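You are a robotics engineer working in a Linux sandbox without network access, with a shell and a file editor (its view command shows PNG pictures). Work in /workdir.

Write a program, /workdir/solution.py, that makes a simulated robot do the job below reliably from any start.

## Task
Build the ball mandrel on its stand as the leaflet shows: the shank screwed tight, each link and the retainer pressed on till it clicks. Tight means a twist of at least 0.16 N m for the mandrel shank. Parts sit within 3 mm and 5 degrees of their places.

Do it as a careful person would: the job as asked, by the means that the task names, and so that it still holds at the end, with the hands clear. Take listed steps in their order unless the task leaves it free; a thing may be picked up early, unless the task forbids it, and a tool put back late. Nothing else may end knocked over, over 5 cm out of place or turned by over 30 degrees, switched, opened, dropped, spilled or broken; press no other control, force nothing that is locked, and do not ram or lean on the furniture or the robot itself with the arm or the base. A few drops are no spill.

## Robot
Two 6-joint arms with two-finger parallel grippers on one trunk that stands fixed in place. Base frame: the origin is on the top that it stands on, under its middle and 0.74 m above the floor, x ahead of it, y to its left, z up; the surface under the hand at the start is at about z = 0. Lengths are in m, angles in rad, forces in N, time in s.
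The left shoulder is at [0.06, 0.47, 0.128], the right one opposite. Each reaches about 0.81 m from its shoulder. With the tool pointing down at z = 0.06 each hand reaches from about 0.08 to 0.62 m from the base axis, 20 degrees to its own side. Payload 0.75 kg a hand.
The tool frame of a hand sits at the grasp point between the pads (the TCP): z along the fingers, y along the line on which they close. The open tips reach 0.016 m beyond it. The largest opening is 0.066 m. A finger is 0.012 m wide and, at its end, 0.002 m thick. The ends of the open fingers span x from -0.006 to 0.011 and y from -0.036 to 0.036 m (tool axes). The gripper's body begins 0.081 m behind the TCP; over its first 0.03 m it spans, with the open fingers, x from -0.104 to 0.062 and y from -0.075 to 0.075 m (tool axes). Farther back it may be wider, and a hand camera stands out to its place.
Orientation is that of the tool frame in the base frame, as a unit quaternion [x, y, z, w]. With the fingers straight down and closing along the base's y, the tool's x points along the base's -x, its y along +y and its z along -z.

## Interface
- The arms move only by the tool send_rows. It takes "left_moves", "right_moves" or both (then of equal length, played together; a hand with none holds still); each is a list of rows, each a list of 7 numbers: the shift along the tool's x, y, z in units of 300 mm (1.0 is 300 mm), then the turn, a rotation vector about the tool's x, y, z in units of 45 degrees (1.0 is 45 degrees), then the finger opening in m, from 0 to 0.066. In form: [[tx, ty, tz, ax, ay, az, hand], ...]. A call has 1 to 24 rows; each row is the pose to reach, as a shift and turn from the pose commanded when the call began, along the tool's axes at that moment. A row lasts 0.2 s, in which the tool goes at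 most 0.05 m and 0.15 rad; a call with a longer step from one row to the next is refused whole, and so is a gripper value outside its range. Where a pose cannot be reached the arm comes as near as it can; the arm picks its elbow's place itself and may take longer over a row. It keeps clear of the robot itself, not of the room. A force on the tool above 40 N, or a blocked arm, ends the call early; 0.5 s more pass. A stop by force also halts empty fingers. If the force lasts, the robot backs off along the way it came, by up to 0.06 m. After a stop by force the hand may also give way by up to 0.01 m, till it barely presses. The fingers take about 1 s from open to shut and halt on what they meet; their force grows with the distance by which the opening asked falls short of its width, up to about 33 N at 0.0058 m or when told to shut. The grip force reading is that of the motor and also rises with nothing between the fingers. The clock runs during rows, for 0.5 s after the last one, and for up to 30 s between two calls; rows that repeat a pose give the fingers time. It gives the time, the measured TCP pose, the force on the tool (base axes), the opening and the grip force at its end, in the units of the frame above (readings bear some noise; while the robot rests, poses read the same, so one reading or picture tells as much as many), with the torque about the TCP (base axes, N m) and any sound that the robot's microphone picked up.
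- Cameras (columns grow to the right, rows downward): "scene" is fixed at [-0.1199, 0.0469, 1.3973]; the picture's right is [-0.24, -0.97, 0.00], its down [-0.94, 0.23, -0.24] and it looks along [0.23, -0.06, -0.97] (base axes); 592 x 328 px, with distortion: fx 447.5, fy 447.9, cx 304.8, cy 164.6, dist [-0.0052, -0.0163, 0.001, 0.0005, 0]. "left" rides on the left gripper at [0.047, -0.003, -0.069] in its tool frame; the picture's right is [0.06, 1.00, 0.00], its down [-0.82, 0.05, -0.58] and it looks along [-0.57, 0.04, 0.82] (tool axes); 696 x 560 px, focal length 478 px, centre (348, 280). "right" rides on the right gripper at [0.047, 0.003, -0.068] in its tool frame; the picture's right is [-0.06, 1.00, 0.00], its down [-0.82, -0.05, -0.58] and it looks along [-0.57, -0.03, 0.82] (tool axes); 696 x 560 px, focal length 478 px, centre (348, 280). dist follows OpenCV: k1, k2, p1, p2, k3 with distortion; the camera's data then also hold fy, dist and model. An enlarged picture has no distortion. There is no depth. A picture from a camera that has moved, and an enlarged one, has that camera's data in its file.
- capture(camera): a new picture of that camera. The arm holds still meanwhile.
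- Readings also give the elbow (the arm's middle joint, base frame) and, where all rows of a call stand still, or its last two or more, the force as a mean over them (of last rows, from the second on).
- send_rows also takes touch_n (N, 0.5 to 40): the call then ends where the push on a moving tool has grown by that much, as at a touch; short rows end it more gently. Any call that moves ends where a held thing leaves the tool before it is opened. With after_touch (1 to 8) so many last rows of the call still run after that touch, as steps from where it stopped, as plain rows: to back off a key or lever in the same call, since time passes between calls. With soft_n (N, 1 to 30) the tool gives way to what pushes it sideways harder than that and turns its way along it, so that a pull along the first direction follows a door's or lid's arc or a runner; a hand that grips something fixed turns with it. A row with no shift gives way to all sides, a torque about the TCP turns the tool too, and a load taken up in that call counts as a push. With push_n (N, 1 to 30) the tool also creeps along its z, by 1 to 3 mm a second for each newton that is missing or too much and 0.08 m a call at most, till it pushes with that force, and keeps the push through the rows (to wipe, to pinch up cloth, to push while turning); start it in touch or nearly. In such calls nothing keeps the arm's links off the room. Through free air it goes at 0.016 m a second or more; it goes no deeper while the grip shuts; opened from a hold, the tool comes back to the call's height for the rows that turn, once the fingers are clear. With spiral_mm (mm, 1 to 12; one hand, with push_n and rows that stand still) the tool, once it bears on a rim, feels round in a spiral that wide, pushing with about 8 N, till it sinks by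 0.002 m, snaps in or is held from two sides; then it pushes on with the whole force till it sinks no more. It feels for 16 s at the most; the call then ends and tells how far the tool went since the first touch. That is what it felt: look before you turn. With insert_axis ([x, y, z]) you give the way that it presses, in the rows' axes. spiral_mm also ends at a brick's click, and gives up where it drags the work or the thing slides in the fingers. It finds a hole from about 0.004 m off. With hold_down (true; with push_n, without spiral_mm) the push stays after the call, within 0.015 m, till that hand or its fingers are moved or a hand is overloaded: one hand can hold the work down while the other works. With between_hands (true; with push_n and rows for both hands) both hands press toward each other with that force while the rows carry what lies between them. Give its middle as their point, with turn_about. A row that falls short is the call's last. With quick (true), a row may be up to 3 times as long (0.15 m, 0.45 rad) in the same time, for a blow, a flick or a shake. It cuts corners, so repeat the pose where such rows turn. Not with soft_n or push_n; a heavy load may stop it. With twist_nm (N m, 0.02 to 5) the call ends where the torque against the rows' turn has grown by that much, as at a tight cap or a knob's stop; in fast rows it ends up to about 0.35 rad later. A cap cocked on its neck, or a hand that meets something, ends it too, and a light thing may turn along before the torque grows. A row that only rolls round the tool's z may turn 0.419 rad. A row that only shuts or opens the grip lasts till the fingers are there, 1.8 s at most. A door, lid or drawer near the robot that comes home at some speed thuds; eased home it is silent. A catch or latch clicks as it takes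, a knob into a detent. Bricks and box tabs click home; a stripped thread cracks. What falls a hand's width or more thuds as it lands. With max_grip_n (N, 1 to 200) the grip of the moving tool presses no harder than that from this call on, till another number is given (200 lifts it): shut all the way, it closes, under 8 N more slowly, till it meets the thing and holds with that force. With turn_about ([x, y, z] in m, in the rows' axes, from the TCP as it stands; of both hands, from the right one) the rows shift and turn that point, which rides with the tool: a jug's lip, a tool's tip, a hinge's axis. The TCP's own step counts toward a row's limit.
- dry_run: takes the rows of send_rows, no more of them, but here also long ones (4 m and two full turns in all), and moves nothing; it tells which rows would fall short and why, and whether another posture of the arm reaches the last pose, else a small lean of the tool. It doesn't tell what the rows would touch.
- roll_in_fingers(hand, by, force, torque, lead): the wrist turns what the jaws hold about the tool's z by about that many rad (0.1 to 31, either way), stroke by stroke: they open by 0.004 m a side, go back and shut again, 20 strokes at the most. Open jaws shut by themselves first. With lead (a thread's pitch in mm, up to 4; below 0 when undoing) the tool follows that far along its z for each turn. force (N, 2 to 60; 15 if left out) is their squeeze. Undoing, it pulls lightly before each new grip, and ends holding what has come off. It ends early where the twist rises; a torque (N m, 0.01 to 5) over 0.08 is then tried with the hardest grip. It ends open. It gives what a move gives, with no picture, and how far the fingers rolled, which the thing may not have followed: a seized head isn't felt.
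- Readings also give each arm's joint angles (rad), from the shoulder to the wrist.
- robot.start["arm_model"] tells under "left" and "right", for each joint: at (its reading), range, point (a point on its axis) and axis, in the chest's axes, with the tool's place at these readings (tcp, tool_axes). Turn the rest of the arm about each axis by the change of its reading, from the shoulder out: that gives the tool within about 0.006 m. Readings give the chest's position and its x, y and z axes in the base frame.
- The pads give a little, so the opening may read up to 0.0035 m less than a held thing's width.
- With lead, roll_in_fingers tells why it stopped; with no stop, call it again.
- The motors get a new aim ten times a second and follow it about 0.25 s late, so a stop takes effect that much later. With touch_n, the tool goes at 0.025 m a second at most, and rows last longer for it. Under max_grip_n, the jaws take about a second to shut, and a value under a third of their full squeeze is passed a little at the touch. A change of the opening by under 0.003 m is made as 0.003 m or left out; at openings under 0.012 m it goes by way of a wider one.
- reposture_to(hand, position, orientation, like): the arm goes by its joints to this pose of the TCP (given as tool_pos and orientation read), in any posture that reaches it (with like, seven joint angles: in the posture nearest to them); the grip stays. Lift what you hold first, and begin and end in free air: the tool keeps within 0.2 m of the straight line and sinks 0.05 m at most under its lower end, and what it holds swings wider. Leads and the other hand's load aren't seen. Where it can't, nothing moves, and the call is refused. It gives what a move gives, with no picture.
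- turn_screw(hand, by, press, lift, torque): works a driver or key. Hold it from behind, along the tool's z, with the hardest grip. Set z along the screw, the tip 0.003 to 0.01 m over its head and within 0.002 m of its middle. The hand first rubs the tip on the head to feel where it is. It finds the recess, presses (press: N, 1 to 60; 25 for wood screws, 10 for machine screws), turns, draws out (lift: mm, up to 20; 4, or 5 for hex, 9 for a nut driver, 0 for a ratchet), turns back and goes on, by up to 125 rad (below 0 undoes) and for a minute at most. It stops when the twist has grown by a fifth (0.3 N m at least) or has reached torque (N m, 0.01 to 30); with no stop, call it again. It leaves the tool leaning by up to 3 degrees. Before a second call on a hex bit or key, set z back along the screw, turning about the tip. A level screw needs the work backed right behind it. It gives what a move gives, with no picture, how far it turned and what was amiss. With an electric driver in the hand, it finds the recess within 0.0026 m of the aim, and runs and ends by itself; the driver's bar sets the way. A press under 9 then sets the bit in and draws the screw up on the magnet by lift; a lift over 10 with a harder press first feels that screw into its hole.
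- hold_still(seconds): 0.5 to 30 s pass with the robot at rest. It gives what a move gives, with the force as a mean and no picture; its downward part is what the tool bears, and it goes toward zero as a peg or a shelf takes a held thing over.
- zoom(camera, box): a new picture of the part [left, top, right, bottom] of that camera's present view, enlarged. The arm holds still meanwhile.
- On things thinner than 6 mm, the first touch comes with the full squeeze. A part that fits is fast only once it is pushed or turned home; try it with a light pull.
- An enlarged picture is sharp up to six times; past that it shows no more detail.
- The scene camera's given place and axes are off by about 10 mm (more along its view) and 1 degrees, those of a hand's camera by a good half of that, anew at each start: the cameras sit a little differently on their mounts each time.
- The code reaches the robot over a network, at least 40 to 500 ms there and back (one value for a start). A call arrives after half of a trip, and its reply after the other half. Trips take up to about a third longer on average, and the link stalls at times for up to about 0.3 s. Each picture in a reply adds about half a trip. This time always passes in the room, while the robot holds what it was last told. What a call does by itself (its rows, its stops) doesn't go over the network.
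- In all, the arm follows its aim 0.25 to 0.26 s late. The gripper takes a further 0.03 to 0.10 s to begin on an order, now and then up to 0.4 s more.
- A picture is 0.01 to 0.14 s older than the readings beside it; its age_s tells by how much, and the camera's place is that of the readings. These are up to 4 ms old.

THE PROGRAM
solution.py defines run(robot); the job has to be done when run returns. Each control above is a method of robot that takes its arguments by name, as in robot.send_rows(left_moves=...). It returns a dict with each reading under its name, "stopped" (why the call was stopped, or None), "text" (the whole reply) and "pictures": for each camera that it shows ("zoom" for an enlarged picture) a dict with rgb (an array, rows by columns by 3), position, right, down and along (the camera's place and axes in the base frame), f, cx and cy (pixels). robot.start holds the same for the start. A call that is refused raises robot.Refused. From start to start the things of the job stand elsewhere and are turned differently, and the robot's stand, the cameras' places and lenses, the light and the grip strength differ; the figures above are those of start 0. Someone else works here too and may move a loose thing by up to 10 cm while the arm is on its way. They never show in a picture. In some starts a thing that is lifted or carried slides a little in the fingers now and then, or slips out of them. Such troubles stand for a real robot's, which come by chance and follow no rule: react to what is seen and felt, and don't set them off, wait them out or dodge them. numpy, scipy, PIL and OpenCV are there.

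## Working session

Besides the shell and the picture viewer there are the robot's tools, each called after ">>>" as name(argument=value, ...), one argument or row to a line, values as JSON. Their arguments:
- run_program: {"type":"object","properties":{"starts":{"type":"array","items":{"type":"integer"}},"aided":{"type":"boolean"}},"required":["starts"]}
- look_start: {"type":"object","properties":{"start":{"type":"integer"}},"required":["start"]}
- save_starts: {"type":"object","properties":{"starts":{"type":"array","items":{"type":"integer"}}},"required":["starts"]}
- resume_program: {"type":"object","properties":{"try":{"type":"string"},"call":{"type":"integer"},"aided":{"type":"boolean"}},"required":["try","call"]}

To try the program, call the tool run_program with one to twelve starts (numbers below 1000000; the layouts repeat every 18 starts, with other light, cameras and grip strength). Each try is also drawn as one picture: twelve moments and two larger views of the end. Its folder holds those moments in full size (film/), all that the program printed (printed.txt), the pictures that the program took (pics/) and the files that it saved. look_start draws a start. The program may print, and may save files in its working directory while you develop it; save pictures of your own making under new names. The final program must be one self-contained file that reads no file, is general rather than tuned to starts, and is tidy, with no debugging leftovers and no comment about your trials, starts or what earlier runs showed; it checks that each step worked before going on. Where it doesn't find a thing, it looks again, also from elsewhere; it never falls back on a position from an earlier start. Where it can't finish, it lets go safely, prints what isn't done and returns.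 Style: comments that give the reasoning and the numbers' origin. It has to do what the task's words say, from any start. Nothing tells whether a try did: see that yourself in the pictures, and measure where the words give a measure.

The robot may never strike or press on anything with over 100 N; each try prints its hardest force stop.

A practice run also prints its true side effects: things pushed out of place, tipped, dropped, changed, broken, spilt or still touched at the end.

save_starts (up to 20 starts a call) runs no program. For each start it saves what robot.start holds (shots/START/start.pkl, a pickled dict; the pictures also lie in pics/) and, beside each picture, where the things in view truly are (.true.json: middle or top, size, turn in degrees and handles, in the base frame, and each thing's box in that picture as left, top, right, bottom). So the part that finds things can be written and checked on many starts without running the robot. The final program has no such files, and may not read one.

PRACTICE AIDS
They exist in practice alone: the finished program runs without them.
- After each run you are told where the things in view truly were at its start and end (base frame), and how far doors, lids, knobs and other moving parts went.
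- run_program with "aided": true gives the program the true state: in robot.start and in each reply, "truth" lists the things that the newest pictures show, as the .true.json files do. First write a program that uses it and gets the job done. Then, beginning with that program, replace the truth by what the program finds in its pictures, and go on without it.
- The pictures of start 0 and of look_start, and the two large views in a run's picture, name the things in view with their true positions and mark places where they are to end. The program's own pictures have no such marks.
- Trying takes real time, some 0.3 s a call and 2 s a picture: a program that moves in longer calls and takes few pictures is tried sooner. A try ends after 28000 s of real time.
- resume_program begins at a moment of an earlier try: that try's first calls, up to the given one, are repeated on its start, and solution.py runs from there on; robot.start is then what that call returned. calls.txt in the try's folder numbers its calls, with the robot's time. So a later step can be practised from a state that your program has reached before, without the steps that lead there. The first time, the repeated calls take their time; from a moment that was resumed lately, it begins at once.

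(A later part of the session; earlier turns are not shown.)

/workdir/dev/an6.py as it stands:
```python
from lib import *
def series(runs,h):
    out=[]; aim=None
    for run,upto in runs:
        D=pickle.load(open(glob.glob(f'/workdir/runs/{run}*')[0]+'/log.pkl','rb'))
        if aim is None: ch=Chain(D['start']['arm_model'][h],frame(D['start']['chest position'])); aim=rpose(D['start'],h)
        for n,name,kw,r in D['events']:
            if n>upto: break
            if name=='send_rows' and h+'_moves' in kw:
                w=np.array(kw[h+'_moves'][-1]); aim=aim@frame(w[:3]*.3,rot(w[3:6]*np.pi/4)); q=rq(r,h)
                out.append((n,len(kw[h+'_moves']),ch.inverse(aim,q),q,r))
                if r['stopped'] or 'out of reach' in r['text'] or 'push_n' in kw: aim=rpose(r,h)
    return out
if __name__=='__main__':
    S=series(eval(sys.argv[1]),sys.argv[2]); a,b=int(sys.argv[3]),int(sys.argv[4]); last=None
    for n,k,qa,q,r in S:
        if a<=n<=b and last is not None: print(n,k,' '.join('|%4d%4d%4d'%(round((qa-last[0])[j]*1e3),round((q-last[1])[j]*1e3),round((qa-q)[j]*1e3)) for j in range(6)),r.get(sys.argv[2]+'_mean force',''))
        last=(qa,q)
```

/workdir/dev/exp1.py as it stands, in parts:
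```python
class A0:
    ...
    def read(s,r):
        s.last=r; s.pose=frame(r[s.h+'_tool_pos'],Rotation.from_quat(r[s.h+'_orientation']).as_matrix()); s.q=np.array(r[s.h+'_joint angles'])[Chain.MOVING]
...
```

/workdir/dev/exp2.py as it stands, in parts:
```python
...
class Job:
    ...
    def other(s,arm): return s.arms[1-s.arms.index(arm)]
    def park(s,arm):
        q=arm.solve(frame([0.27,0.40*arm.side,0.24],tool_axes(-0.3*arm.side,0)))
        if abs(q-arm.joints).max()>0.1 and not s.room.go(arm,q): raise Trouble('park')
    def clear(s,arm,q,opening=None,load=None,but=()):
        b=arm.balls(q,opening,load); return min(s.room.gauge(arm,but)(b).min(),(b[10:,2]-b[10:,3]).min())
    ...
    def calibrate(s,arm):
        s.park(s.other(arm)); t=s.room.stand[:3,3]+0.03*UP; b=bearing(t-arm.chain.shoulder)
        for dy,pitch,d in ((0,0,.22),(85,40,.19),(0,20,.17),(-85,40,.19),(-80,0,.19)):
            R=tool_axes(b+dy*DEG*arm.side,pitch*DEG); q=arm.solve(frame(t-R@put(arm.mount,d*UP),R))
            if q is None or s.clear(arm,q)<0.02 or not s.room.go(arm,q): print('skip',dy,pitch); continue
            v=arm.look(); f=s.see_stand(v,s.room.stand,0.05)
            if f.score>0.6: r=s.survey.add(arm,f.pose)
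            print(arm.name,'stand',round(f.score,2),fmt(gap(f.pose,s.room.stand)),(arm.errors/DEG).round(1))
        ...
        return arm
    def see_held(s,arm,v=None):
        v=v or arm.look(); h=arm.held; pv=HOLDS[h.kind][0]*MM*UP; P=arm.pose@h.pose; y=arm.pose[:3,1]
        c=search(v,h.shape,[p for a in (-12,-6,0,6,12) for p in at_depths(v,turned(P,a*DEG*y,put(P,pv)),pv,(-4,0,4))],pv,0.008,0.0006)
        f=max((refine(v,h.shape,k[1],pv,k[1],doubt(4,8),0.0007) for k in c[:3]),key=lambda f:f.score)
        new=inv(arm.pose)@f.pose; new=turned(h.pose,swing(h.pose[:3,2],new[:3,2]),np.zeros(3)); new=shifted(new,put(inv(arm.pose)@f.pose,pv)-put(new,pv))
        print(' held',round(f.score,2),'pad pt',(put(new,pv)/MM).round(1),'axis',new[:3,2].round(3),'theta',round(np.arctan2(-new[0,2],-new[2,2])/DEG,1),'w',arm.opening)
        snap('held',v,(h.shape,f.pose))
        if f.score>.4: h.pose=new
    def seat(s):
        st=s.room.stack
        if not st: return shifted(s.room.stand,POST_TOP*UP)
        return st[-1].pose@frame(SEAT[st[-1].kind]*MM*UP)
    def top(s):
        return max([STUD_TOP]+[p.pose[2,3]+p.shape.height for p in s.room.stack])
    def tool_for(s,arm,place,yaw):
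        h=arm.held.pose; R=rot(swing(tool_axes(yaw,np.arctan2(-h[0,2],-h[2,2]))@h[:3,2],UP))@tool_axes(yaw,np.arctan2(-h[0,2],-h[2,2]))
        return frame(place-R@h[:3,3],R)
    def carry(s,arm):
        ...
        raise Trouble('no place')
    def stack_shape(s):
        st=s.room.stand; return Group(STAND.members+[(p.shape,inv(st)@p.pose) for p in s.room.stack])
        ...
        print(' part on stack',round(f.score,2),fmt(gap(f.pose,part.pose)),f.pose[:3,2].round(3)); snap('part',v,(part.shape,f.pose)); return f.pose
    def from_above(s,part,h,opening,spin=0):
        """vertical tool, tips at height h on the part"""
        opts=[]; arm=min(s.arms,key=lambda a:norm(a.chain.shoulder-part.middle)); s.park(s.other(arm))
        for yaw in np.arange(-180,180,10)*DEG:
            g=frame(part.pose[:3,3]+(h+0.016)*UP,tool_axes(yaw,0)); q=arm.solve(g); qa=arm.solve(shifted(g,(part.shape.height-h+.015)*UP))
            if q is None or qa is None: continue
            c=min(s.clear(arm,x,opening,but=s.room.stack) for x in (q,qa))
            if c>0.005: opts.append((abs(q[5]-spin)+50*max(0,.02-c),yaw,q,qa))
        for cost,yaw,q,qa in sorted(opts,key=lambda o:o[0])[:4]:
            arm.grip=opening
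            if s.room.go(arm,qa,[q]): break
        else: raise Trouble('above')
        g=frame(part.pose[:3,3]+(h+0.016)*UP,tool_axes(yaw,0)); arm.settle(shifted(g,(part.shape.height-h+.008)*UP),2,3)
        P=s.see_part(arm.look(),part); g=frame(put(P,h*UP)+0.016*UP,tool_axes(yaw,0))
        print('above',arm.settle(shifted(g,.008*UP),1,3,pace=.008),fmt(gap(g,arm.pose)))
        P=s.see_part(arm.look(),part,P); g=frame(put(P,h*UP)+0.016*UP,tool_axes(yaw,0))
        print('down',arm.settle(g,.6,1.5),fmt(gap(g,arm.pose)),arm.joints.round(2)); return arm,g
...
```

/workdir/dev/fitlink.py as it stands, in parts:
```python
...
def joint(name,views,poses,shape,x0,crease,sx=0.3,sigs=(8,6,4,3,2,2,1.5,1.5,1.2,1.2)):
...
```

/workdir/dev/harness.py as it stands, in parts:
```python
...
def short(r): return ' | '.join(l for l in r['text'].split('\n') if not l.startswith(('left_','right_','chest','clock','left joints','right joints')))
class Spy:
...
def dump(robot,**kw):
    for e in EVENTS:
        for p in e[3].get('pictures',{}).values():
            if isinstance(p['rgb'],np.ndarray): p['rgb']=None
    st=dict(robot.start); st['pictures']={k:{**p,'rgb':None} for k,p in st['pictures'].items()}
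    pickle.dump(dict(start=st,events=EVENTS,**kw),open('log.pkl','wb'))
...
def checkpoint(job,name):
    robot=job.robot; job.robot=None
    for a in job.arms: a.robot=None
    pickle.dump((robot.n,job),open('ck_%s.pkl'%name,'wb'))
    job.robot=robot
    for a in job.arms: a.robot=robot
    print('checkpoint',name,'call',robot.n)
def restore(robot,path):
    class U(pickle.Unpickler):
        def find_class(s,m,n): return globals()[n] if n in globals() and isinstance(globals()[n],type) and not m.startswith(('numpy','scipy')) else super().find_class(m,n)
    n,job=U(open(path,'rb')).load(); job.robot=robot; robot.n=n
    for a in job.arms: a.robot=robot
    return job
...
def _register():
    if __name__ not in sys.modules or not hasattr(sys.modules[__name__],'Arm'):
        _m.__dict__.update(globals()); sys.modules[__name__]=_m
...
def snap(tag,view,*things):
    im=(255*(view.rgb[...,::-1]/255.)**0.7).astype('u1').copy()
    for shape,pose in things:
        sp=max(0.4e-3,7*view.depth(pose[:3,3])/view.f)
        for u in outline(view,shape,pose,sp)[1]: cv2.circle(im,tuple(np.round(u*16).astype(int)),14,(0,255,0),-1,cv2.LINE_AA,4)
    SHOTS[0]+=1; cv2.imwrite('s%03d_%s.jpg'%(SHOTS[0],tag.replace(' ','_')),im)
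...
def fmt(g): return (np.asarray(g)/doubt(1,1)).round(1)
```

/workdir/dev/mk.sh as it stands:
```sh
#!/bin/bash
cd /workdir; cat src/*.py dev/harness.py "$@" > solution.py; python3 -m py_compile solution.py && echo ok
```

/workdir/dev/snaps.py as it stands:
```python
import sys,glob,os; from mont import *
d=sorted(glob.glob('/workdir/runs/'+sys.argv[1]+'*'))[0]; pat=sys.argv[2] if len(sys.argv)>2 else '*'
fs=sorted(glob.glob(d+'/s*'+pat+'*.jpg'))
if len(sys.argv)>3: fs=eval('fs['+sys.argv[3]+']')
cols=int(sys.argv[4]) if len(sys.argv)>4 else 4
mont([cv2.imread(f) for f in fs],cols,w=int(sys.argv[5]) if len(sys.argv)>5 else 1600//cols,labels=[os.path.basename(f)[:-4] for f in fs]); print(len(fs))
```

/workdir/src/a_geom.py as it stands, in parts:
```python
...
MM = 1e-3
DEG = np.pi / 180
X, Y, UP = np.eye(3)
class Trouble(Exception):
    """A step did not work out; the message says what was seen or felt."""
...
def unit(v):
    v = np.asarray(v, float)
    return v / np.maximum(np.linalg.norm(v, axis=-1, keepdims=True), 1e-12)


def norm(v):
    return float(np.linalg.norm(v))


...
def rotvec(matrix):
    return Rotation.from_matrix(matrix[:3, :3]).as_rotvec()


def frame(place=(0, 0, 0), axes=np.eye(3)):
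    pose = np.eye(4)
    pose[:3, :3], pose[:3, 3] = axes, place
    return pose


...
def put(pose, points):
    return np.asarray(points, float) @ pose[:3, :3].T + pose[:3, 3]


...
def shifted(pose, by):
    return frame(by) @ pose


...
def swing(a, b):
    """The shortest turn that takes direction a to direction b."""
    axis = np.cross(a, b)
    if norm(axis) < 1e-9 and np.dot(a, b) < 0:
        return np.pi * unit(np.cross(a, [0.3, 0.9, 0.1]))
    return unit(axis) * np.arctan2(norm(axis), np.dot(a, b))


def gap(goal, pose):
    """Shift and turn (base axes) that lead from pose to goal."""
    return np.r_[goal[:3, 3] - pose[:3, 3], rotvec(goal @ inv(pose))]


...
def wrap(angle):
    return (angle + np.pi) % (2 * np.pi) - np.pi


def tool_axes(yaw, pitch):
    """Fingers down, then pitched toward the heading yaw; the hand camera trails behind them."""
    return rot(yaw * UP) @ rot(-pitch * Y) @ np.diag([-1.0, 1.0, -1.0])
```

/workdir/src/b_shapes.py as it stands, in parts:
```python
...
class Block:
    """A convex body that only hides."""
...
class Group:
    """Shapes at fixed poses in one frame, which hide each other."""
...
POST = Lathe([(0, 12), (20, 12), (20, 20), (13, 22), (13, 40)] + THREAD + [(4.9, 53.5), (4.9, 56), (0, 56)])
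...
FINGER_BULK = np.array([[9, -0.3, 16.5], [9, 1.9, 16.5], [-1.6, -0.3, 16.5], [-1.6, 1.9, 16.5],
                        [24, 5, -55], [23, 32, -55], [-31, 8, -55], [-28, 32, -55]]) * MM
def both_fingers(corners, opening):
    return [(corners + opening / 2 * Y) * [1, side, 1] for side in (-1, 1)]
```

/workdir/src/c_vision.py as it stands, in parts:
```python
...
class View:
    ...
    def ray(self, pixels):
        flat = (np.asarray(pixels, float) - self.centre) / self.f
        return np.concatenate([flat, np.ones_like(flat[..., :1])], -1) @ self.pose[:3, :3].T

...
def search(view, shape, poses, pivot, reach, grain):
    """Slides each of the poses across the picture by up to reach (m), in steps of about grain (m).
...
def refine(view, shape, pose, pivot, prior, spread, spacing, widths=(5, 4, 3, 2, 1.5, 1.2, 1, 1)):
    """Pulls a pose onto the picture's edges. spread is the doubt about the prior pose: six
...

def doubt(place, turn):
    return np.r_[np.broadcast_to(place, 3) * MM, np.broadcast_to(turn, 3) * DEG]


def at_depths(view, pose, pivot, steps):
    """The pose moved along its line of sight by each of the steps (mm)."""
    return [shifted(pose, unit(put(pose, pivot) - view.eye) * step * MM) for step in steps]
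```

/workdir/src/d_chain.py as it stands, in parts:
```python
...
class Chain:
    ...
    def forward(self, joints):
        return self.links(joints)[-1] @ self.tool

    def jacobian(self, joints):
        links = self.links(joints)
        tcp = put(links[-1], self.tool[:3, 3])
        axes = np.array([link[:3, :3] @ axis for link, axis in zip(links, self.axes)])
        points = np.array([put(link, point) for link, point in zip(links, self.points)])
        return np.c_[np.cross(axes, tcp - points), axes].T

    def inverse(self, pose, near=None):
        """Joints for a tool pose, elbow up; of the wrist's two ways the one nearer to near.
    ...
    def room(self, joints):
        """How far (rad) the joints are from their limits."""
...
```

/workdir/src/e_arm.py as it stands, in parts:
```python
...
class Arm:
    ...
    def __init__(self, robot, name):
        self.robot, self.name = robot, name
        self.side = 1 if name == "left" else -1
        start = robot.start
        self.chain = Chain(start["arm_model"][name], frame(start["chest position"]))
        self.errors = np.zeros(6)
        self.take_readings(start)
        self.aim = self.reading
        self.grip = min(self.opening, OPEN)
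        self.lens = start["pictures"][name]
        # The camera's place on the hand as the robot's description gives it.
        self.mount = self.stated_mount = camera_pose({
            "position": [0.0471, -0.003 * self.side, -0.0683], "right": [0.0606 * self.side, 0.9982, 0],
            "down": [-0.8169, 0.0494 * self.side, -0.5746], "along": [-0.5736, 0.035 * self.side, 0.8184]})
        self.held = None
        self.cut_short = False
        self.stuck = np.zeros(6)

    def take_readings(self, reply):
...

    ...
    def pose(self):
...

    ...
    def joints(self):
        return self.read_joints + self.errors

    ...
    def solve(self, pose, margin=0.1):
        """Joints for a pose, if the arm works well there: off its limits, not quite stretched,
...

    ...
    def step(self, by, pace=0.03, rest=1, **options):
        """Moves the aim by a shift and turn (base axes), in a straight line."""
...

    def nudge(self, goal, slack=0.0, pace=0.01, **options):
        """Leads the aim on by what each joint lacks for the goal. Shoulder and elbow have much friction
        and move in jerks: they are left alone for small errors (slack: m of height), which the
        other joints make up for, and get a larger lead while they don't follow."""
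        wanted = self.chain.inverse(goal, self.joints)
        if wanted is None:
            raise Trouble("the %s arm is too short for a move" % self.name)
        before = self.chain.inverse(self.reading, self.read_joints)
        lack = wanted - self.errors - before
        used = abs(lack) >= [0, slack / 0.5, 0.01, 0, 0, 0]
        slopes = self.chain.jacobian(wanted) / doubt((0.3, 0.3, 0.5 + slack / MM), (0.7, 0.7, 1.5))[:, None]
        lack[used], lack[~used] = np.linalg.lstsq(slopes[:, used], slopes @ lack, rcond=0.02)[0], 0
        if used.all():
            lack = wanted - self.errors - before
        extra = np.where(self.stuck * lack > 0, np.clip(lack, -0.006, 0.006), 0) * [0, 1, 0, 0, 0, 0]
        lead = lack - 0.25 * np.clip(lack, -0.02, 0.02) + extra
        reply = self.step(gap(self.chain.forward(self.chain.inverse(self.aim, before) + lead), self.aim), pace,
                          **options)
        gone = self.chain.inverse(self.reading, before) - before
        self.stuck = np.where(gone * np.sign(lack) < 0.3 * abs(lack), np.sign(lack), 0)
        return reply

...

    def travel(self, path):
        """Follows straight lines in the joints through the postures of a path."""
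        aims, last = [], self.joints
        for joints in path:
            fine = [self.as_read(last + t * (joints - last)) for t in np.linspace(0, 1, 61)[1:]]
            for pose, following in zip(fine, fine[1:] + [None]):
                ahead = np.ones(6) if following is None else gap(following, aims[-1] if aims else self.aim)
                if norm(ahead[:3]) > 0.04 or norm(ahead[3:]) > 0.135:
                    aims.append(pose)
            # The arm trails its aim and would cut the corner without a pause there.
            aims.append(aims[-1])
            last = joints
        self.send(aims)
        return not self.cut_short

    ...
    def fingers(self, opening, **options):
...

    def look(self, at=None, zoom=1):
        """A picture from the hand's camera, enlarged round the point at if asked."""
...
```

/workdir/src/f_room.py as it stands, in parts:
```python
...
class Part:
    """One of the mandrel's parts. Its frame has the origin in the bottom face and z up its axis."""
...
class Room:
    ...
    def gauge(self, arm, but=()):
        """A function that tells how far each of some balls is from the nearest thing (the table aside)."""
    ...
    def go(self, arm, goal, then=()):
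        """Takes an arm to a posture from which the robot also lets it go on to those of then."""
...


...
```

```bash
cd /workdir && head -32 runs/011_start0/printed.txt; python3 dev/snaps.py 011 '' '3:' 4
```

```text
True [ 0.0544 -0.0015 -0.0717]
True [ 0.0523  0.0032 -0.0645]
left stand 0.76 [-23.6  -1.6  -2.6  -0.4   4.1   0.9] [ 0.   0.  -0.  -3.9 -1.5 -0. ]
left stand 0.77 [-0.4  3.6  0.8 -0.7 -1.3  1.8] [ 0.  -0.2  0.4 -3.8 -2.1 -2. ]
left stand 0.79 [-0.1  0.7  0.2 -0.5 -0.1  0.1] [ 0.1 -0.   0.1 -3.9 -1.8 -2. ]
left stand 0.77 [-1.4  0.   2.1 -0.3  0.5  0.5] [ 0.2  0.4 -0.4 -4.1 -1.8 -2.1]
left stand 0.84 [-0.2 -0.1 -0.  -0.3 -0.1 -0.1] [ 0.2  0.4 -0.4 -4.1 -1.7 -2.1]
right stand 0.8 [-6.2 -6.6 -0.8 -0.3  2.4 -1. ] [ 1.   0.2 -0.2 -2.  -1.3  0.2]
skip 85 40
right stand 0.8 [-0.5 -1.1  0.   0.3  0.1 -0.1] [ 1.   0.4 -0.6 -2.1 -1.   0.1]
right stand 0.76 [-1.9  0.2  1.7  0.5  0.3 -0.3] [ 1.   0.6 -0.8 -2.3 -1.   0.2]
right stand 0.86 [-0.6 -0.   0.1  0.1  0.1  0.1] [ 1.   0.6 -0.7 -2.3 -1.   0.2]
checkpoint cal call 31
pick shank right 68 [ 1.5   0.76  1.13 -0.25  1.55 -0.67]
 seen 0.71 [ 6.  -1.  -0.2 -0.4 -0.3  0.1]
 seen 0.68 [-0.1  0.2 -0.3  0.   0.   0.1]
 at grasp True [-0.6  0.   0.5  0.5 -0.   0.4]
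 shut 0.0372 32.5  [ 0.2 -0.4  0.6  0.6 -0.2  0.5]
 held 0.75 pad pt [4.1 0.  8.2] axis [-0.931  0.    -0.366] theta 68.5 w 0.0372
checkpoint picked call 49
carry 130 [ 0.78  0.73  1.39  1.28  1.31 -2.07]
 hover 0.007 True 3 [ 0.1 -1.   2.   0.1 -0.2  0.2]
 held 0.68 pad pt [4.1 0.1 8.1] axis [-0.93   0.003 -0.367] theta 68.5 w 0.0372
 top 0.77 [-0.19 -0.77  0.02] cam [ 0.62  0.11 -0.49] [ 0.3  0.2 -0. ]
 hover 0.003 True 8 [ 0.  -0.1  1.9 -0.1  0.   0.1]
 held 0.7 pad pt [5.  0.1 7.6] axis [-0.927 -0.    -0.376] theta 67.9 w 0.0372
 top 0.63 [-0.11 -0.91 -0.9 ] cam [ 0.6  -0.74 -0.86] [-0.  -1.7 -0. ]
 hover 0.003 False 12 [-0.9 -0.8 -0.1 -0.1 -0.1  0.3]
checkpoint aligned_0 call 76
    [ -0.8   0.6 -17.    0.2  -0.    0. ] lag [2.8 0.7 3.9] [-6.7 -5.4 -2.4] 
    [ -0.8   0.8 -16.    0.1  -0.1  -0.3] lag [2.3 1.4 2.8] [-7.5 -6.8 -1.2] 
    [ -0.9   0.7 -15.8  -0.1  -0.3  -0.2] lag [1.7 2.1 0.8] [-5.3 -5.8  1. ] 
15
```

View /workdir/tmp/a.png

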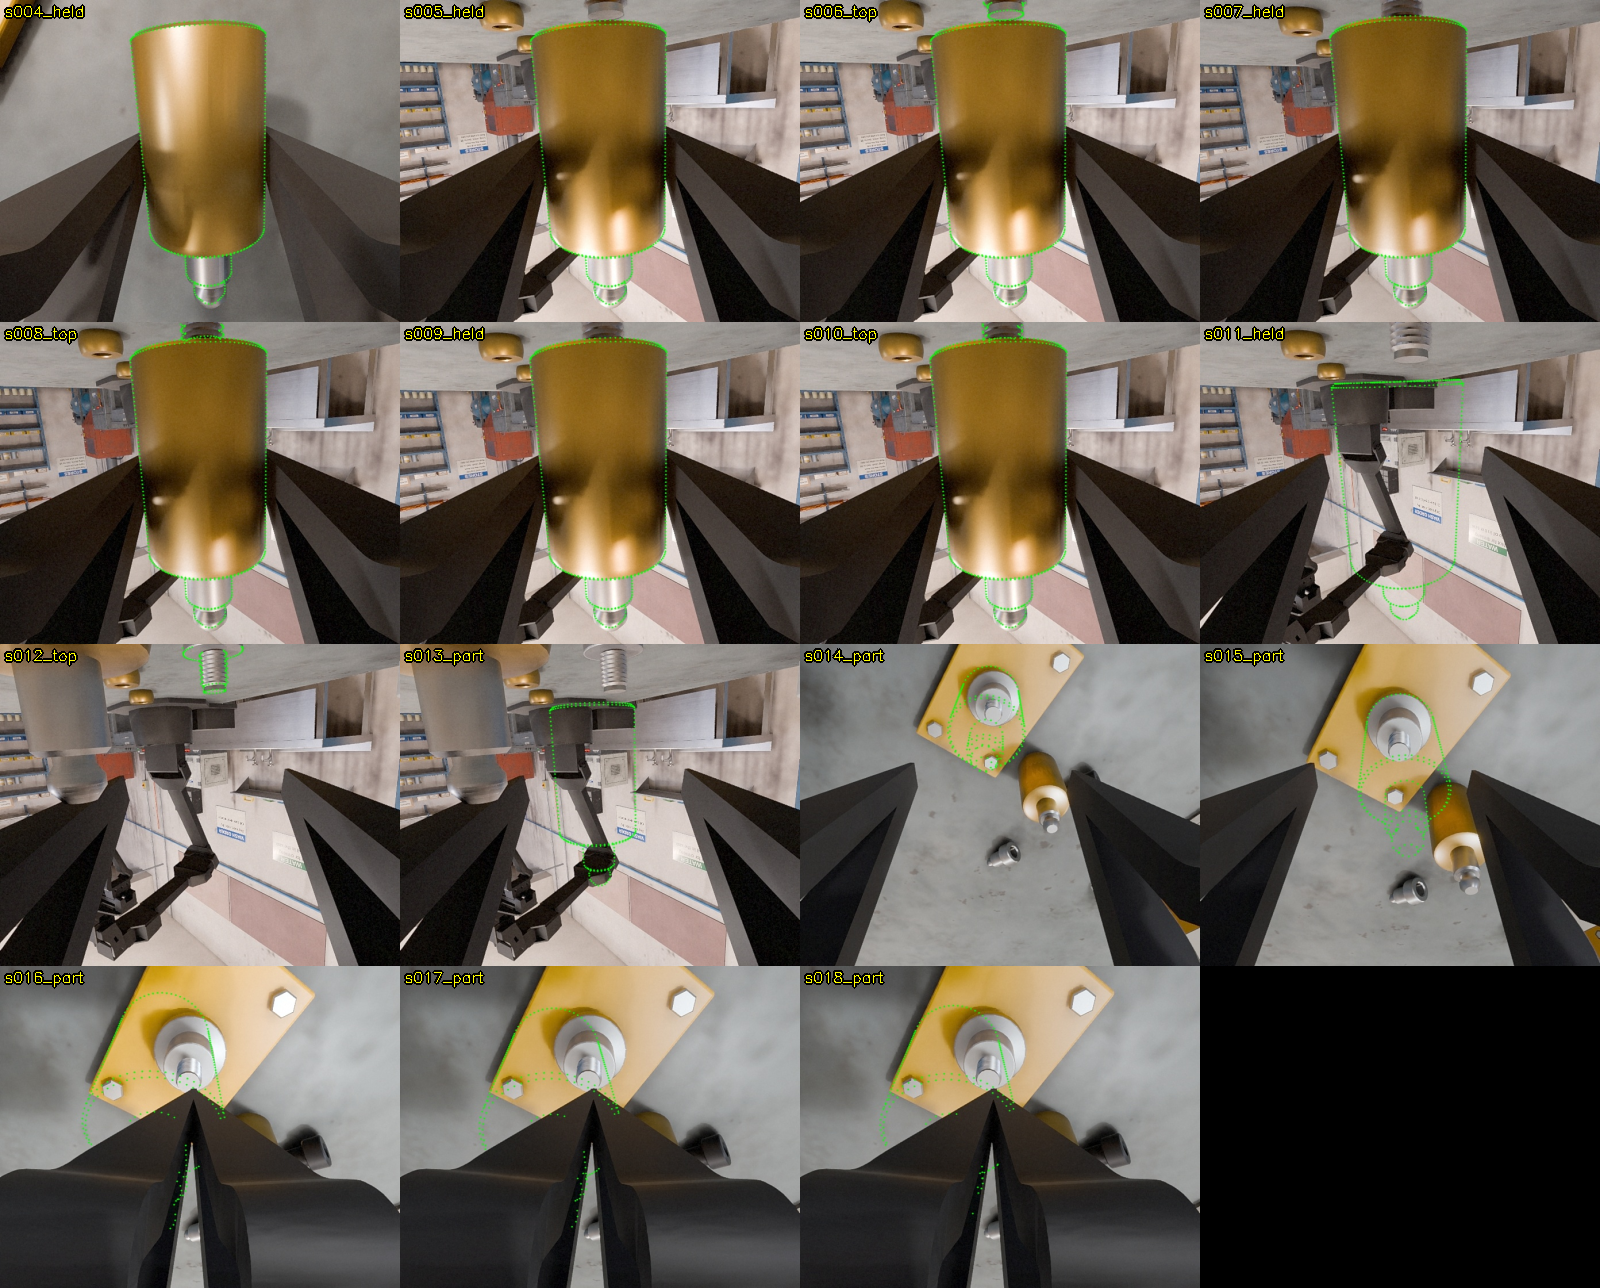

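```bash
cd /workdir && python3 dev/an6.py "[('011',999)]" right 50 80
```

```text
51 22 |-709-713   3 | -39 -80  -5 | 330 331   1 |15041491  20 |-360-357  -1 |-1257-1260  -3 
52 3 |   1   0   4 |  18  19  -6 |  10   0  11 |  23  19  24 | -11  -6  -5 | -41 -35  -9 
53 2 |   2   2   4 |   5   0  -1 |   9  13   7 |   7   9  22 |  -5 -14   3 |  -6  -6  -9 
54 2 |   0   2   2 |  11   9   1 |  -1   1   5 |   1   7  16 |   6   2   8 |  -3  -7  -5 
56 2 |   1   0   3 |   0   1   0 |  -1   2   3 | -10  -6  11 |   5   5   7 |   1   0  -4 
57 2 |  -2   0   1 |   0   2  -2 |  -1   0   2 |  -2   0   9 |  -1   0   6 |  -2  -1  -5 
58 2 |  -2   0  -1 |   0   0  -2 |  -1   0   1 |  -2  -8  16 |  -1   2   3 |  -2   0  -7 
59 2 |  -2   0  -3 |   0   0  -2 |  -1   0   1 |   5   0  21 |  -1  -2   4 |  -2   0  -9 
60 2 |  -2   0  -4 |   0   0  -2 |  -1   0   0 |   6   3  24 |   0   0   5 |  -2  -9  -2 
61 2 |  -2  -2  -4 |  -1   0  -3 |  -1   4  -5 |   2   7  18 |   0   0   4 |   5   0   3 
62 2 |  -1   0  -5 |   0   2  -5 |  -1   0  -5 |   3   0  21 |  -1   0   3 |   1   0   4 
63 2 |   0   0  -5 |  -3   0  -7 |  -1   0  -6 |  -1   0  20 |  -4  -5   4 |   4   0   8 
65 2 |   4   0  -1 | -11   0 -19 |  -1   1  -8 | -10  -2  12 |  -3  -2   3 |   7   9   6 
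66 2 |   2   0   1 |  -5  -2 -22 |  -1   0  -8 |  -5   0   8 |  -3  -7   7 |  -1   1   4 
67 2 |   2   0   4 | -11  -2 -31 |  -1   0  -9 |  -5 -10  13 |   1   4   4 |   0   2   2 
68 2 |   3   4   3 |  -8  -7 -32 |  -1   0 -10 |   2   2  13 |  -1   0   4 |  -2   0   0 
69 2 |  -1   0   1 |   2   0 -30 |  -1   0 -11 |   2   0  16 |  -1   0   3 |  -3  -2  -1 
70 2 |  -1   0   0 |   7  -1 -22 |  -1   0 -11 |   3   0  18 |  -1   0   2 |  -3  -5   1 
71 2 |  -1   0  -1 |   3   0 -19 |  -1  -1 -11 |   1   0  19 |  -1   0   1 |   3   2   2 
72 2 |  -1   0  -2 |   8   0 -11 |  -1   0 -12 |   1   0  20 |   0   0   1 |   2   2   2 
73 2 |  -1   0  -3 |   9   0  -2 |  -1   0 -12 |   0   5  16 |  -1  -4   4 |   0   0   3 
74 2 |  -1   0  -4 |  10   5   4 |  -1   0 -13 |  -3   0  13 |   1   0   6 |   0   1   2 
75 2 |  -1   0  -6 |   0   0   4 |  -1  -2 -12 |  -3   0  10 |   3   0   9 |  -1   0   1 
76 2 |  -1  -2  -5 |   0   2   2 |  -1   0 -12 |  -3   0   6 |   3   0  12 |   0   0   1 
77 3 |   0   0  -5 |   4   1   5 |  -1   0 -13 |  -3  -7  10 |   3   6   9 |  -4  -3   0 [-6.73, -5.39, -2.37]
78 3 |   1  -2  -2 |   5   4   6 |  -1  -2 -12 |   2   2  10 |   0   3   6 |  -6  -2  -4 [-7.54, -6.85, -1.23]
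79 3 |   2   0   0 |   5   2   8 |  -1  -2 -11 |   1   2   9 |  -2   0   4 |  -5  -2  -7 [-5.32, -5.85, 0.96]
80 3 |   2   0   2 |   7   3  13 |  -1  -3  -8 |  -2   1   6 |  -3   4  -4 |  -3   9 -20 [-8.54, -11.56, 5.01]
```

```bash
cd /workdir && python3 - <<'E'
s=open('src/e_arm.py').read()
a=s.index('    def nudge(self'); b=s.index('    def travel(self, path):')
s=s[:a]+'''    def miss(self, goal):
        """Shift and turn that are lacking for a pose. With a part in hand, its mouth is what counts."""
        mouth = np.eye(4) if self.held is None else frame(self.held.pose[:3, 3])
        return gap(goal @ mouth, self.pose @ mouth)

    def nudge(self, goal, slack=0.0, pace=0.01, **options):
        """Leads the aim on by what each joint lacks for the goal. Shoulder and elbow have much friction
        and move in jerks: they are left alone for small errors (slack: m of height), which the
        other joints make up for. The shoulder gets a larger lead while it doesn't follow."""
        before = self.chain.inverse(self.reading, self.read_joints)
        wanted = self.chain.inverse(goal, self.joints)
        if wanted is None or before is None:
            raise Trouble("the %s arm is too short for a move" % self.name)
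        lack = wanted - self.chain.inverse(self.pose, self.joints)
        used = abs(lack) >= [0, slack / 0.5, 0.01, 0, 0, 0]
        if not used.all():
            mouth = np.zeros(3) if self.held is None else self.held.pose[:3, 3]
            slopes = self.chain.jacobian(wanted, mouth) / doubt((0.3, 0.3, 0.5 + slack / MM), (0.7, 0.7, 1.5))[:, None]
            lack[used], lack[~used] = np.linalg.lstsq(slopes[:, used], slopes @ lack, rcond=0.02)[0], 0
        lead = lack - 0.25 * np.clip(lack, -0.02, 0.02)
        if self.stuck * lack[1] > 0:
            lead[1] += np.clip(lack[1], -0.006, 0.006)
        aimed = self.chain.inverse(self.aim, before)
        reply = self.step(gap(self.chain.forward(aimed + lead), self.chain.forward(aimed)), pace, **options)
        gone = self.read_joints[1] - before[1]
        self.stuck = np.sign(lack[1]) if gone * np.sign(lack[1]) < 0.3 * abs(lack[1]) else 0
        return reply

    def settle(self, goal, level=1.0, height=1.5, tries=12, pace=0.01):
        """Creeps up on a pose till it is within so many mm of it, sideways and in height."""
        for attempt in range(tries + 1):
            miss = self.miss(goal)
            if norm(miss[:2]) < level * MM and abs(miss[2]) < height * MM and norm(miss[3:5]) < 1.2 * DEG:
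                return True
            if attempt < tries:
                self.nudge(goal, 0.7 * height * MM, pace)
                if self.cut_short:
                    break
        return False

'''+s[b:]
s=s.replace("self.stuck = np.zeros(6)","self.stuck = 0")
open('src/e_arm.py','w').write(s)
s=open('src/d_chain.py').read()
s=s.replace('''    def jacobian(self, joints):
        links = self.links(joints)
        tcp = put(links[-1], self.tool[:3, 3])''','''    def jacobian(self, joints, point=(0, 0, 0)):
        """How a point (tool axes) shifts and the tool turns with each joint."""
        links = self.links(joints)
        tcp = put(links[-1] @ self.tool, point)''')
open('src/d_chain.py','w').write(s)

s=open('src/c_vision.py').read()
s=s.replace('''def doubt(place, turn):''','''def locate(view, shape, guesses, pivot, reach, spread, tries=2):
    """The best fit of a shape within reach (m, across the picture) of any of the guessed poses."""
    grain = max(0.6 * MM, 2.5 * view.depth(put(guesses[0], pivot)) / view.f)
    found = search(view, shape, guesses, pivot, reach, grain)
    return max((refine(view, shape, pose, pivot, pose, spread, 1.2 * grain) for _, pose in found[:tries]),
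               key=lambda fit: fit.score)


def doubt(place, turn):''')
open('src/c_vision.py','w').write(s)

s=open('dev/exp2.py').read()
a=s.index('    def stack_shape'); b=s.index('    def from_above')
s=s[:a]+'''    def top_shape(s,n=None):
        ms=[(POST,s.room.stand)]+[(p.shape,p.pose) for p in s.room.stack[:n]]
        return Group(ms[-3:])
    def see_top(s,v,held=None,d0=np.zeros(3),reach=.005,n=None,tag='top'):
        old=v.blockers; v.blockers=old+([held] if held else [])
        sh=s.top_shape(n); pv=s.room.stand[:3,3]+(s.top()-0.012)*UP
        f=locate(v,sh,[frame(d0)],pv,reach,doubt(2,.7)); v.blockers=old
        d=put(f.pose,pv)-pv; print(' ',tag,round(f.score,2),(d/MM).round(2),'cam',(d@v.pose[:3,:3]/MM).round(2),(rotvec(f.pose)/DEG).round(1))
        s.lastfit=(sh,f.pose)
        return d if f.score>.45 else d0
    def watch(s,eye,across=None):
        t=s.room.stand[:3,3]+(s.top()-0.005)*UP; opts=[]; busy=s.other(eye)
        dist=s.room.gauge(eye,s.room.stack); 
        for b in np.arange(10,171,10)*DEG*eye.side:
            for D,el in ((.3,20),(.38,18),(.24,25)):
                R=tool_axes(b+np.pi,(55-el)*DEG); g=frame(t-R@put(eye.mount,D*UP),R); q=eye.solve(g,.15)
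                if q is None: continue
                c=s.clear(eye,q); cam=put(g,eye.mount[:3,3])
                los=dist(np.c_[np.linspace(t,cam,25)[3:],np.zeros(22)]).min()
                ang=0 if across is None else abs(abs(wrap(b+np.pi-across))-115*DEG)
                if c>0.03 and los>0.005: opts.append((ang+30*max(0,.03-los)+20*max(0,.06-c)+.15*abs(q-eye.joints).max()+abs(D-.3)*2,b,D,q))
        for cost,b,D,q in sorted(opts,key=lambda o:o[0])[:4]:
            if abs(q-eye.joints).max()<.1 or s.room.go(eye,q): print('watch',eye.name,round(b/DEG),D,round(cost,2)); return True
        print('no watch')
    def eye_view(s,eye,z=None,field=0.1):
        at=s.room.stand[:3,3]+(s.top() if z is None else z)*UP; D=norm(at-put(eye.pose,eye.mount[:3,3])); v=eye.look(at,min(6,560/478*D/field))
        busy=s.other(eye); v.blockers=[(Block(c),busy.pose) for c in both_fingers(FINGER_BULK,busy.opening)]; return v
    def measure(s,arm,d):
        v=arm.look(); s.see_held(arm,v,False); h=arm.held; P=arm.pose@h.pose; d=s.see_top(v,(h.shape,P),d); snap('own',v,s.lastfit,(h.shape,P))
        eye=s.other(arm); w=s.eye_view(eye,s.top()+.005); e=s.see_top(w,(h.shape,shifted(P,-d)),reach=.008,tag='eye top')
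        w.blockers=[(b,shifted(p,e-d)) for b,p in w.blockers]+[(sh,s.lastfit[1]@p) for sh,p in s.lastfit[0].members]
        pv=np.array([0,0,.004]); G=shifted(P,e-d); f=locate(w,h.shape,[G],pv,.005,doubt(2,2)); r=put(f.pose,pv)-put(G,pv); snap('eye',w,s.lastfit,(h.shape,f.pose))
        u=w.pose[:3,0]; ray=unit(P[:3,3]-v.eye); fix=ray*(r@u)/(ray@u)
        print('  eye part',round(f.score,2),'cam',(r@w.pose[:3,:3]/MM).round(2),'tilt',(swing(P[:3,2],f.pose[:3,2])/DEG).round(1),'fix',(fix/MM).round(1),'cos',round(ray@u,2))
        return d-fix if f.score>.35 else d
    def align(s,arm,yaw):
        d=np.zeros(3); seat=s.seat()[:3,3]; s.watch(s.other(arm),yaw)
        for h,tol in ((0.007,2),(0.004,.8)):
            g=s.tool_for(arm,np.r_[seat[:2],s.top()+h]+d,yaw); n=s.robot.n
            ok=arm.settle(g,tol,2,pace=.008); print(' hover',h,ok,s.robot.n-n,fmt(arm.miss(g)))
            d=s.measure(arm,d)
        g=s.tool_for(arm,np.r_[seat[:2],s.top()+h]+d,yaw); n=s.robot.n; ok=arm.settle(g,.8,2); print(' hover',h,ok,s.robot.n-n,fmt(arm.miss(g))); s.d=d
        return s.tool_for(arm,seat+d,yaw)
    def lower(s,arm,goal,push=4,step=0.003):
        free=[]; top=s.top()-s.seat()[2,3]
        for i in range(30):
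            m=arm.miss(goal); left=-m[2]; ask=min(left+0.002,step); q=arm.joints
            side=-m[:3]*[1,1,0] if left<top-.004 else 0
            r=arm.nudge(shifted(goal,(left-ask)*UP+side),rest=2); left=-arm.miss(goal)[2]
            if arm.joints[1]-q[1]>0.001 and (left>top or not free): free.append(arm.force[2])
            print('   ',fmt(arm.miss(goal)),'lag',fmt(gap(arm.aim,arm.reading))[:3],arm.force.round(1),short(r)[:150])
            if arm.cut_short or left<-0.001 or arm.force[2]>max(free or [12])+push: break
        return top-left
    def place(s,arm):
        kind=arm.held.kind; yaw=s.carry(arm); g=s.align(arm,yaw); s.yaw=yaw; s.g=g; checkpoint(s,'aligned_%d'%len(s.room.stack))
        depth=s.lower(arm,g); print('depth',round(depth/MM,1),'d',(s.d/MM).round(1),'->',(s.measure(arm,s.d)/MM).round(1)); checkpoint(s,'lowered_%d'%len(s.room.stack))
        if depth<.004: raise Trouble('not in')
        r=arm.fingers(arm.opening+0.016); print(short(r),fmt(arm.miss(g))); arm.held=None
        arm.step(np.r_[-0.05*arm.pose[:3,2],0,0,0]); part=Part(kind,s.seat()); s.room.stack.append(part); s.inspect(s.other(arm))
        checkpoint(s,'released_%d'%len(s.room.stack))
    def inspect(s,eye):
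        part=s.room.stack[-1]; w=s.eye_view(eye,part.pose[2,3]+.012,0.12 if part.kind!='shank' else .16); e=s.see_top(w,(part.shape,part.pose),reach=.008,n=-1,tag='below')
        pv=part.shape.middle; G=s.lastfit[1]@part.pose
        f=locate(w,part.shape,[shifted(G,z*MM*UP) for z in (0,3,6,9,12)],pv,.003,doubt(1,3)); r=f.pose[:3,3]-G[:3,3]; c=r@w.pose[:3,:3]; up=c[1]/(UP@w.pose[:3,1])
        print('  inspect',part.kind,round(f.score,2),'up',round(up/MM,2),'cam',(c/MM).round(2),'tilt',(swing(G[:3,2],f.pose[:3,2])/DEG).round(1),[t['centre'] for t in s.robot.truth if abs(t['centre'][0]-G[0,3])<.02 and abs(t['centre'][1]-G[1,3])<.02]); snap('inspect',w,s.lastfit,(part.shape,f.pose)); return up
    def see_part(s,v,part,P=None):
        pv=part.shape.middle; v.blockers=v.blockers+[(p.shape,p.pose) for p in s.room.stack if p is not part]
        P=part.pose if P is None else P
        f=locate(v,part.shape,at_depths(v,P,pv,(-3,0,3)),pv,0.006,doubt(2,2))
        print(' part on stack',round(f.score,2),fmt(gap(f.pose,part.pose)),f.pose[:3,2].round(3)); snap('part',v,(part.shape,f.pose)); return f.pose
'''+s[b:]
s=s.replace("def see_held(s,arm,v=None):","def see_held(s,arm,v=None,sn=True):").replace("        snap('held',v,(h.shape,f.pose))","        if sn: snap('held',v,(h.shape,f.pose))")
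s=s.replace("s.park(s.other(arm))\n        for yaw in np.arange(-180,180,10)*DEG:\n            g=frame(part","s.park(s.other(arm))\n        for yaw in np.arange(-180,180,10)*DEG:\n            g=frame(part")
open('dev/exp2.py','w').write(s)
E
cat > dev/run2.py <<'E'
def run(robot):
    robot=Spy(robot); _register()
    try:
        job=restore(robot,'/workdir/runs/011_start0/ck_picked.pkl'); arm=job.arms[1]
        for a in job.arms: a.stuck=0
        job.place(arm); part=job.room.stack[-1]
        part.pose=shifted(part.pose,.008*UP)
        arm,g=job.from_above(part,0.045,0.056); part.pose=shifted(part.pose,-.008*UP); eye=job.other(arm); job.watch(eye); job.g=g; checkpoint(job,'above')
        for i in range(3):
            r=robot.roll_in_fingers(hand=arm.name,by=12 if i==0 else 31,force=20,torque=0.25,lead=2); arm.take_readings(r); print(short(r),fmt(gap(g,arm.pose)),r[arm.name+'_ft_torque'],arm.opening,arm.joints.round(2))
            job.inspect(eye)
            if 'tight' in r['text'] or 'twist' in r['text']: break
    finally: dump(robot)
E
dev/mk.sh dev/exp2.py dev/run2.py
```

```text
ok
```

>>> resume_program(
  try="011_start0",
  call=49,
  aided=true,
)

```text
start 0: the program crashed; ended at 104 s after 29 calls; force stops 0; side effects: mdl shank is still touched; picture: runs/012_start0/film.png
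truly, at the start (base frame, m): mandrel ball middle [0.378, 0.243, 0.009], turned 76.0 degrees; mandrel ball middle [0.248, 0.221, 0.009], turned -169.0 degrees; mandrel ball middle [0.172, 0.333, 0.009], turned -177.0 degrees; mandrel shank middle [0.141, 0.006, 0.019], turned 127.0 degrees; steel mandrel link middle [0.39, -0.117, 0.01], turned -103.0 degrees; black mandrel link middle [0.383, -0.007, 0.01], turned -112.0 degrees; blue ball retainer middle [0.127, -0.337, 0.009], turned -135.0 degrees; leaflet middle [0.633, 0.098, 0.133], turned -95.0 degrees
truly, at the end (base frame, m): mandrel ball middle [0.378, 0.243, 0.009], turned 76.0 degrees; mandrel ball middle [0.248, 0.221, 0.009], turned -169.0 degrees; mandrel ball middle [0.172, 0.333, 0.009], turned -177.0 degrees; mandrel shank middle [0.291, 0.028, 0.1], turned -43.0 degrees; steel mandrel link middle [0.39, -0.117, 0.01], turned -103.0 degrees; black mandrel link middle [0.383, -0.007, 0.01], turned -112.0 degrees; blue ball retainer middle [0.127, -0.337, 0.009], turned -135.0 degrees; leaflet middle [0.633, 0.098, 0.133], turned -95.0 degrees
carry 130 [ 0.78  0.73  1.39  1.28  1.31 -2.07]
no watch
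 hover 0.007 True 4 [-0.5 -0.5 -0.7 -0.4  0.1 -0.1]
 held 0.65 pad pt [4.9 0.2 7.2] axis [-0.919  0.    -0.395] theta 66.7 w 0.0372
  top 0.92 [-0.74 -0.28 -0.12] cam [ 0.75 -0.21  0.19] [0.3 0.5 0.3]
  eye top 0.0 [-8.43 -5.92 -4.75] cam [-8.02 -8.02 -0.  ] [ 0.1  0.7 -0.9]
  eye part 0.0 cam [-5.25 -5.25 -0.  ] tilt [0.1 0.4 0. ] fix [ 5.5 -7.   1.6] cos 0.58
 hover 0.004 True 6 [ 0.7 -0.1 -1.3 -0.2  0.4 -0.1]
 held 0.67 pad pt [5.  0.2 7.5] axis [-0.927  0.    -0.375] theta 68.0 w 0.0372
  top 0.3 [ 0.08 -1.82  2.28] cam [ 1.14  2.5  -0.99] [0.3 1.1 0.3]
  eye top 0.0 [-8.43 -5.92 -4.75] cam [-8.02 -8.02 -0.  ] [ 0.1  0.7 -0.9]
  eye part 0.0 cam [-5.26 -5.26 -0.  ] tilt [ 0.1  0.4 -0. ] fix [ 5.4 -7.   2. ] cos 0.58
 hover 0.004 True 6 [-0.2  0.2  0.9 -0.1 -0.3  0.1]
checkpoint aligned_0 call 71
    [ -0.5  -0.6 -19.4  -0.4  -0.2   0.2] lag [3.  2.9 3.6] [-4.3 -4.5 -2.4] 
    [ -1.5  -0.6 -15.5  -0.3  -0.2   0.3] lag [1.4 2.7 3.9] [-6.6 -6.1 -2.3] 
    [ -1.5  -0.5 -15.4  -0.3  -0.2   0.1] lag [0.2 2.5 1.8] [-0.6 -1.4 -0.4] 
    [ -1.6  -0.5 -15.4  -0.3  -0.1   0.1] lag [-1.1  2.4 -2.3] [-7.2 -6.8  1.7] 
    [ -1.6  -0.5 -15.3  -0.3  -0.1   0.1] lag [-2.4  2.1 -6.5] [-5.2 -7.6  5.1] 
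 held 0.72 pad pt [5.  0.2 7.5] axis [-0.927  0.    -0.375] theta 68.0 w 0.0372
  top 0.6 [-4.66  4.17 -3.22] cam [ 1.   -4.64  5.19] [-1.8 -0.2  0. ]
  eye top 0.0 [-8.43 -5.93 -4.76] cam [-8.02 -8.02  0.  ] [ 0.1  0.7 -0.9]
  eye part 0.0 cam [-5.37 -5.37 -0.  ] tilt [0.1 0.4 0. ] fix [ 5.5 -7.2  1.8] cos 0.58
depth 0.7 d [-0.7 -0.3 -0.1] -> [-4.7  4.2 -3.2]
checkpoint lowered_0 call 78
Traceback (most recent call last):
  File "solution.py", line 1114, in run
    job.place(arm); part=job.room.stack[-1]
    ~~~~~~~~~^^^^^
  File "solution.py", line 1069, in place
    if depth<.004: raise Trouble('not in')
                   ^^^^^^^^^^^^^^^^^^^^^^^
<run_path>.Trouble: not in
```

```bash
cd /workdir && head -24 runs/012_start0/printed.txt; python3 dev/snaps.py 012 '' ':' 4
```

```text
carry 130 [ 0.78  0.73  1.39  1.28  1.31 -2.07]
no watch
 hover 0.007 True 4 [-0.5 -0.5 -0.7 -0.4  0.1 -0.1]
 held 0.65 pad pt [4.9 0.2 7.2] axis [-0.919  0.    -0.395] theta 66.7 w 0.0372
  top 0.92 [-0.74 -0.28 -0.12] cam [ 0.75 -0.21  0.19] [0.3 0.5 0.3]
  eye top 0.0 [-8.43 -5.92 -4.75] cam [-8.02 -8.02 -0.  ] [ 0.1  0.7 -0.9]
  eye part 0.0 cam [-5.25 -5.25 -0.  ] tilt [0.1 0.4 0. ] fix [ 5.5 -7.   1.6] cos 0.58
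 hover 0.004 True 6 [ 0.7 -0.1 -1.3 -0.2  0.4 -0.1]
 held 0.67 pad pt [5.  0.2 7.5] axis [-0.927  0.    -0.375] theta 68.0 w 0.0372
  top 0.3 [ 0.08 -1.82  2.28] cam [ 1.14  2.5  -0.99] [0.3 1.1 0.3]
  eye top 0.0 [-8.43 -5.92 -4.75] cam [-8.02 -8.02 -0.  ] [ 0.1  0.7 -0.9]
  eye part 0.0 cam [-5.26 -5.26 -0.  ] tilt [ 0.1  0.4 -0. ] fix [ 5.4 -7.   2. ] cos 0.58
 hover 0.004 True 6 [-0.2  0.2  0.9 -0.1 -0.3  0.1]
checkpoint aligned_0 call 71
    [ -0.5  -0.6 -19.4  -0.4  -0.2   0.2] lag [3.  2.9 3.6] [-4.3 -4.5 -2.4] 
    [ -1.5  -0.6 -15.5  -0.3  -0.2   0.3] lag [1.4 2.7 3.9] [-6.6 -6.1 -2.3] 
    [ -1.5  -0.5 -15.4  -0.3  -0.2   0.1] lag [0.2 2.5 1.8] [-0.6 -1.4 -0.4] 
    [ -1.6  -0.5 -15.4  -0.3  -0.1   0.1] lag [-1.1  2.4 -2.3] [-7.2 -6.8  1.7] 
    [ -1.6  -0.5 -15.3  -0.3  -0.1   0.1] lag [-2.4  2.1 -6.5] [-5.2 -7.6  5.1] 
 held 0.72 pad pt [5.  0.2 7.5] axis [-0.927  0.    -0.375] theta 68.0 w 0.0372
  top 0.6 [-4.66  4.17 -3.22] cam [ 1.   -4.64  5.19] [-1.8 -0.2  0. ]
  eye top 0.0 [-8.43 -5.93 -4.76] cam [-8.02 -8.02  0.  ] [ 0.1  0.7 -0.9]
  eye part 0.0 cam [-5.37 -5.37 -0.  ] tilt [0.1 0.4 0. ] fix [ 5.5 -7.2  1.8] cos 0.58
depth 0.7 d [-0.7 -0.3 -0.1] -> [-4.7  4.2 -3.2]
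6
```

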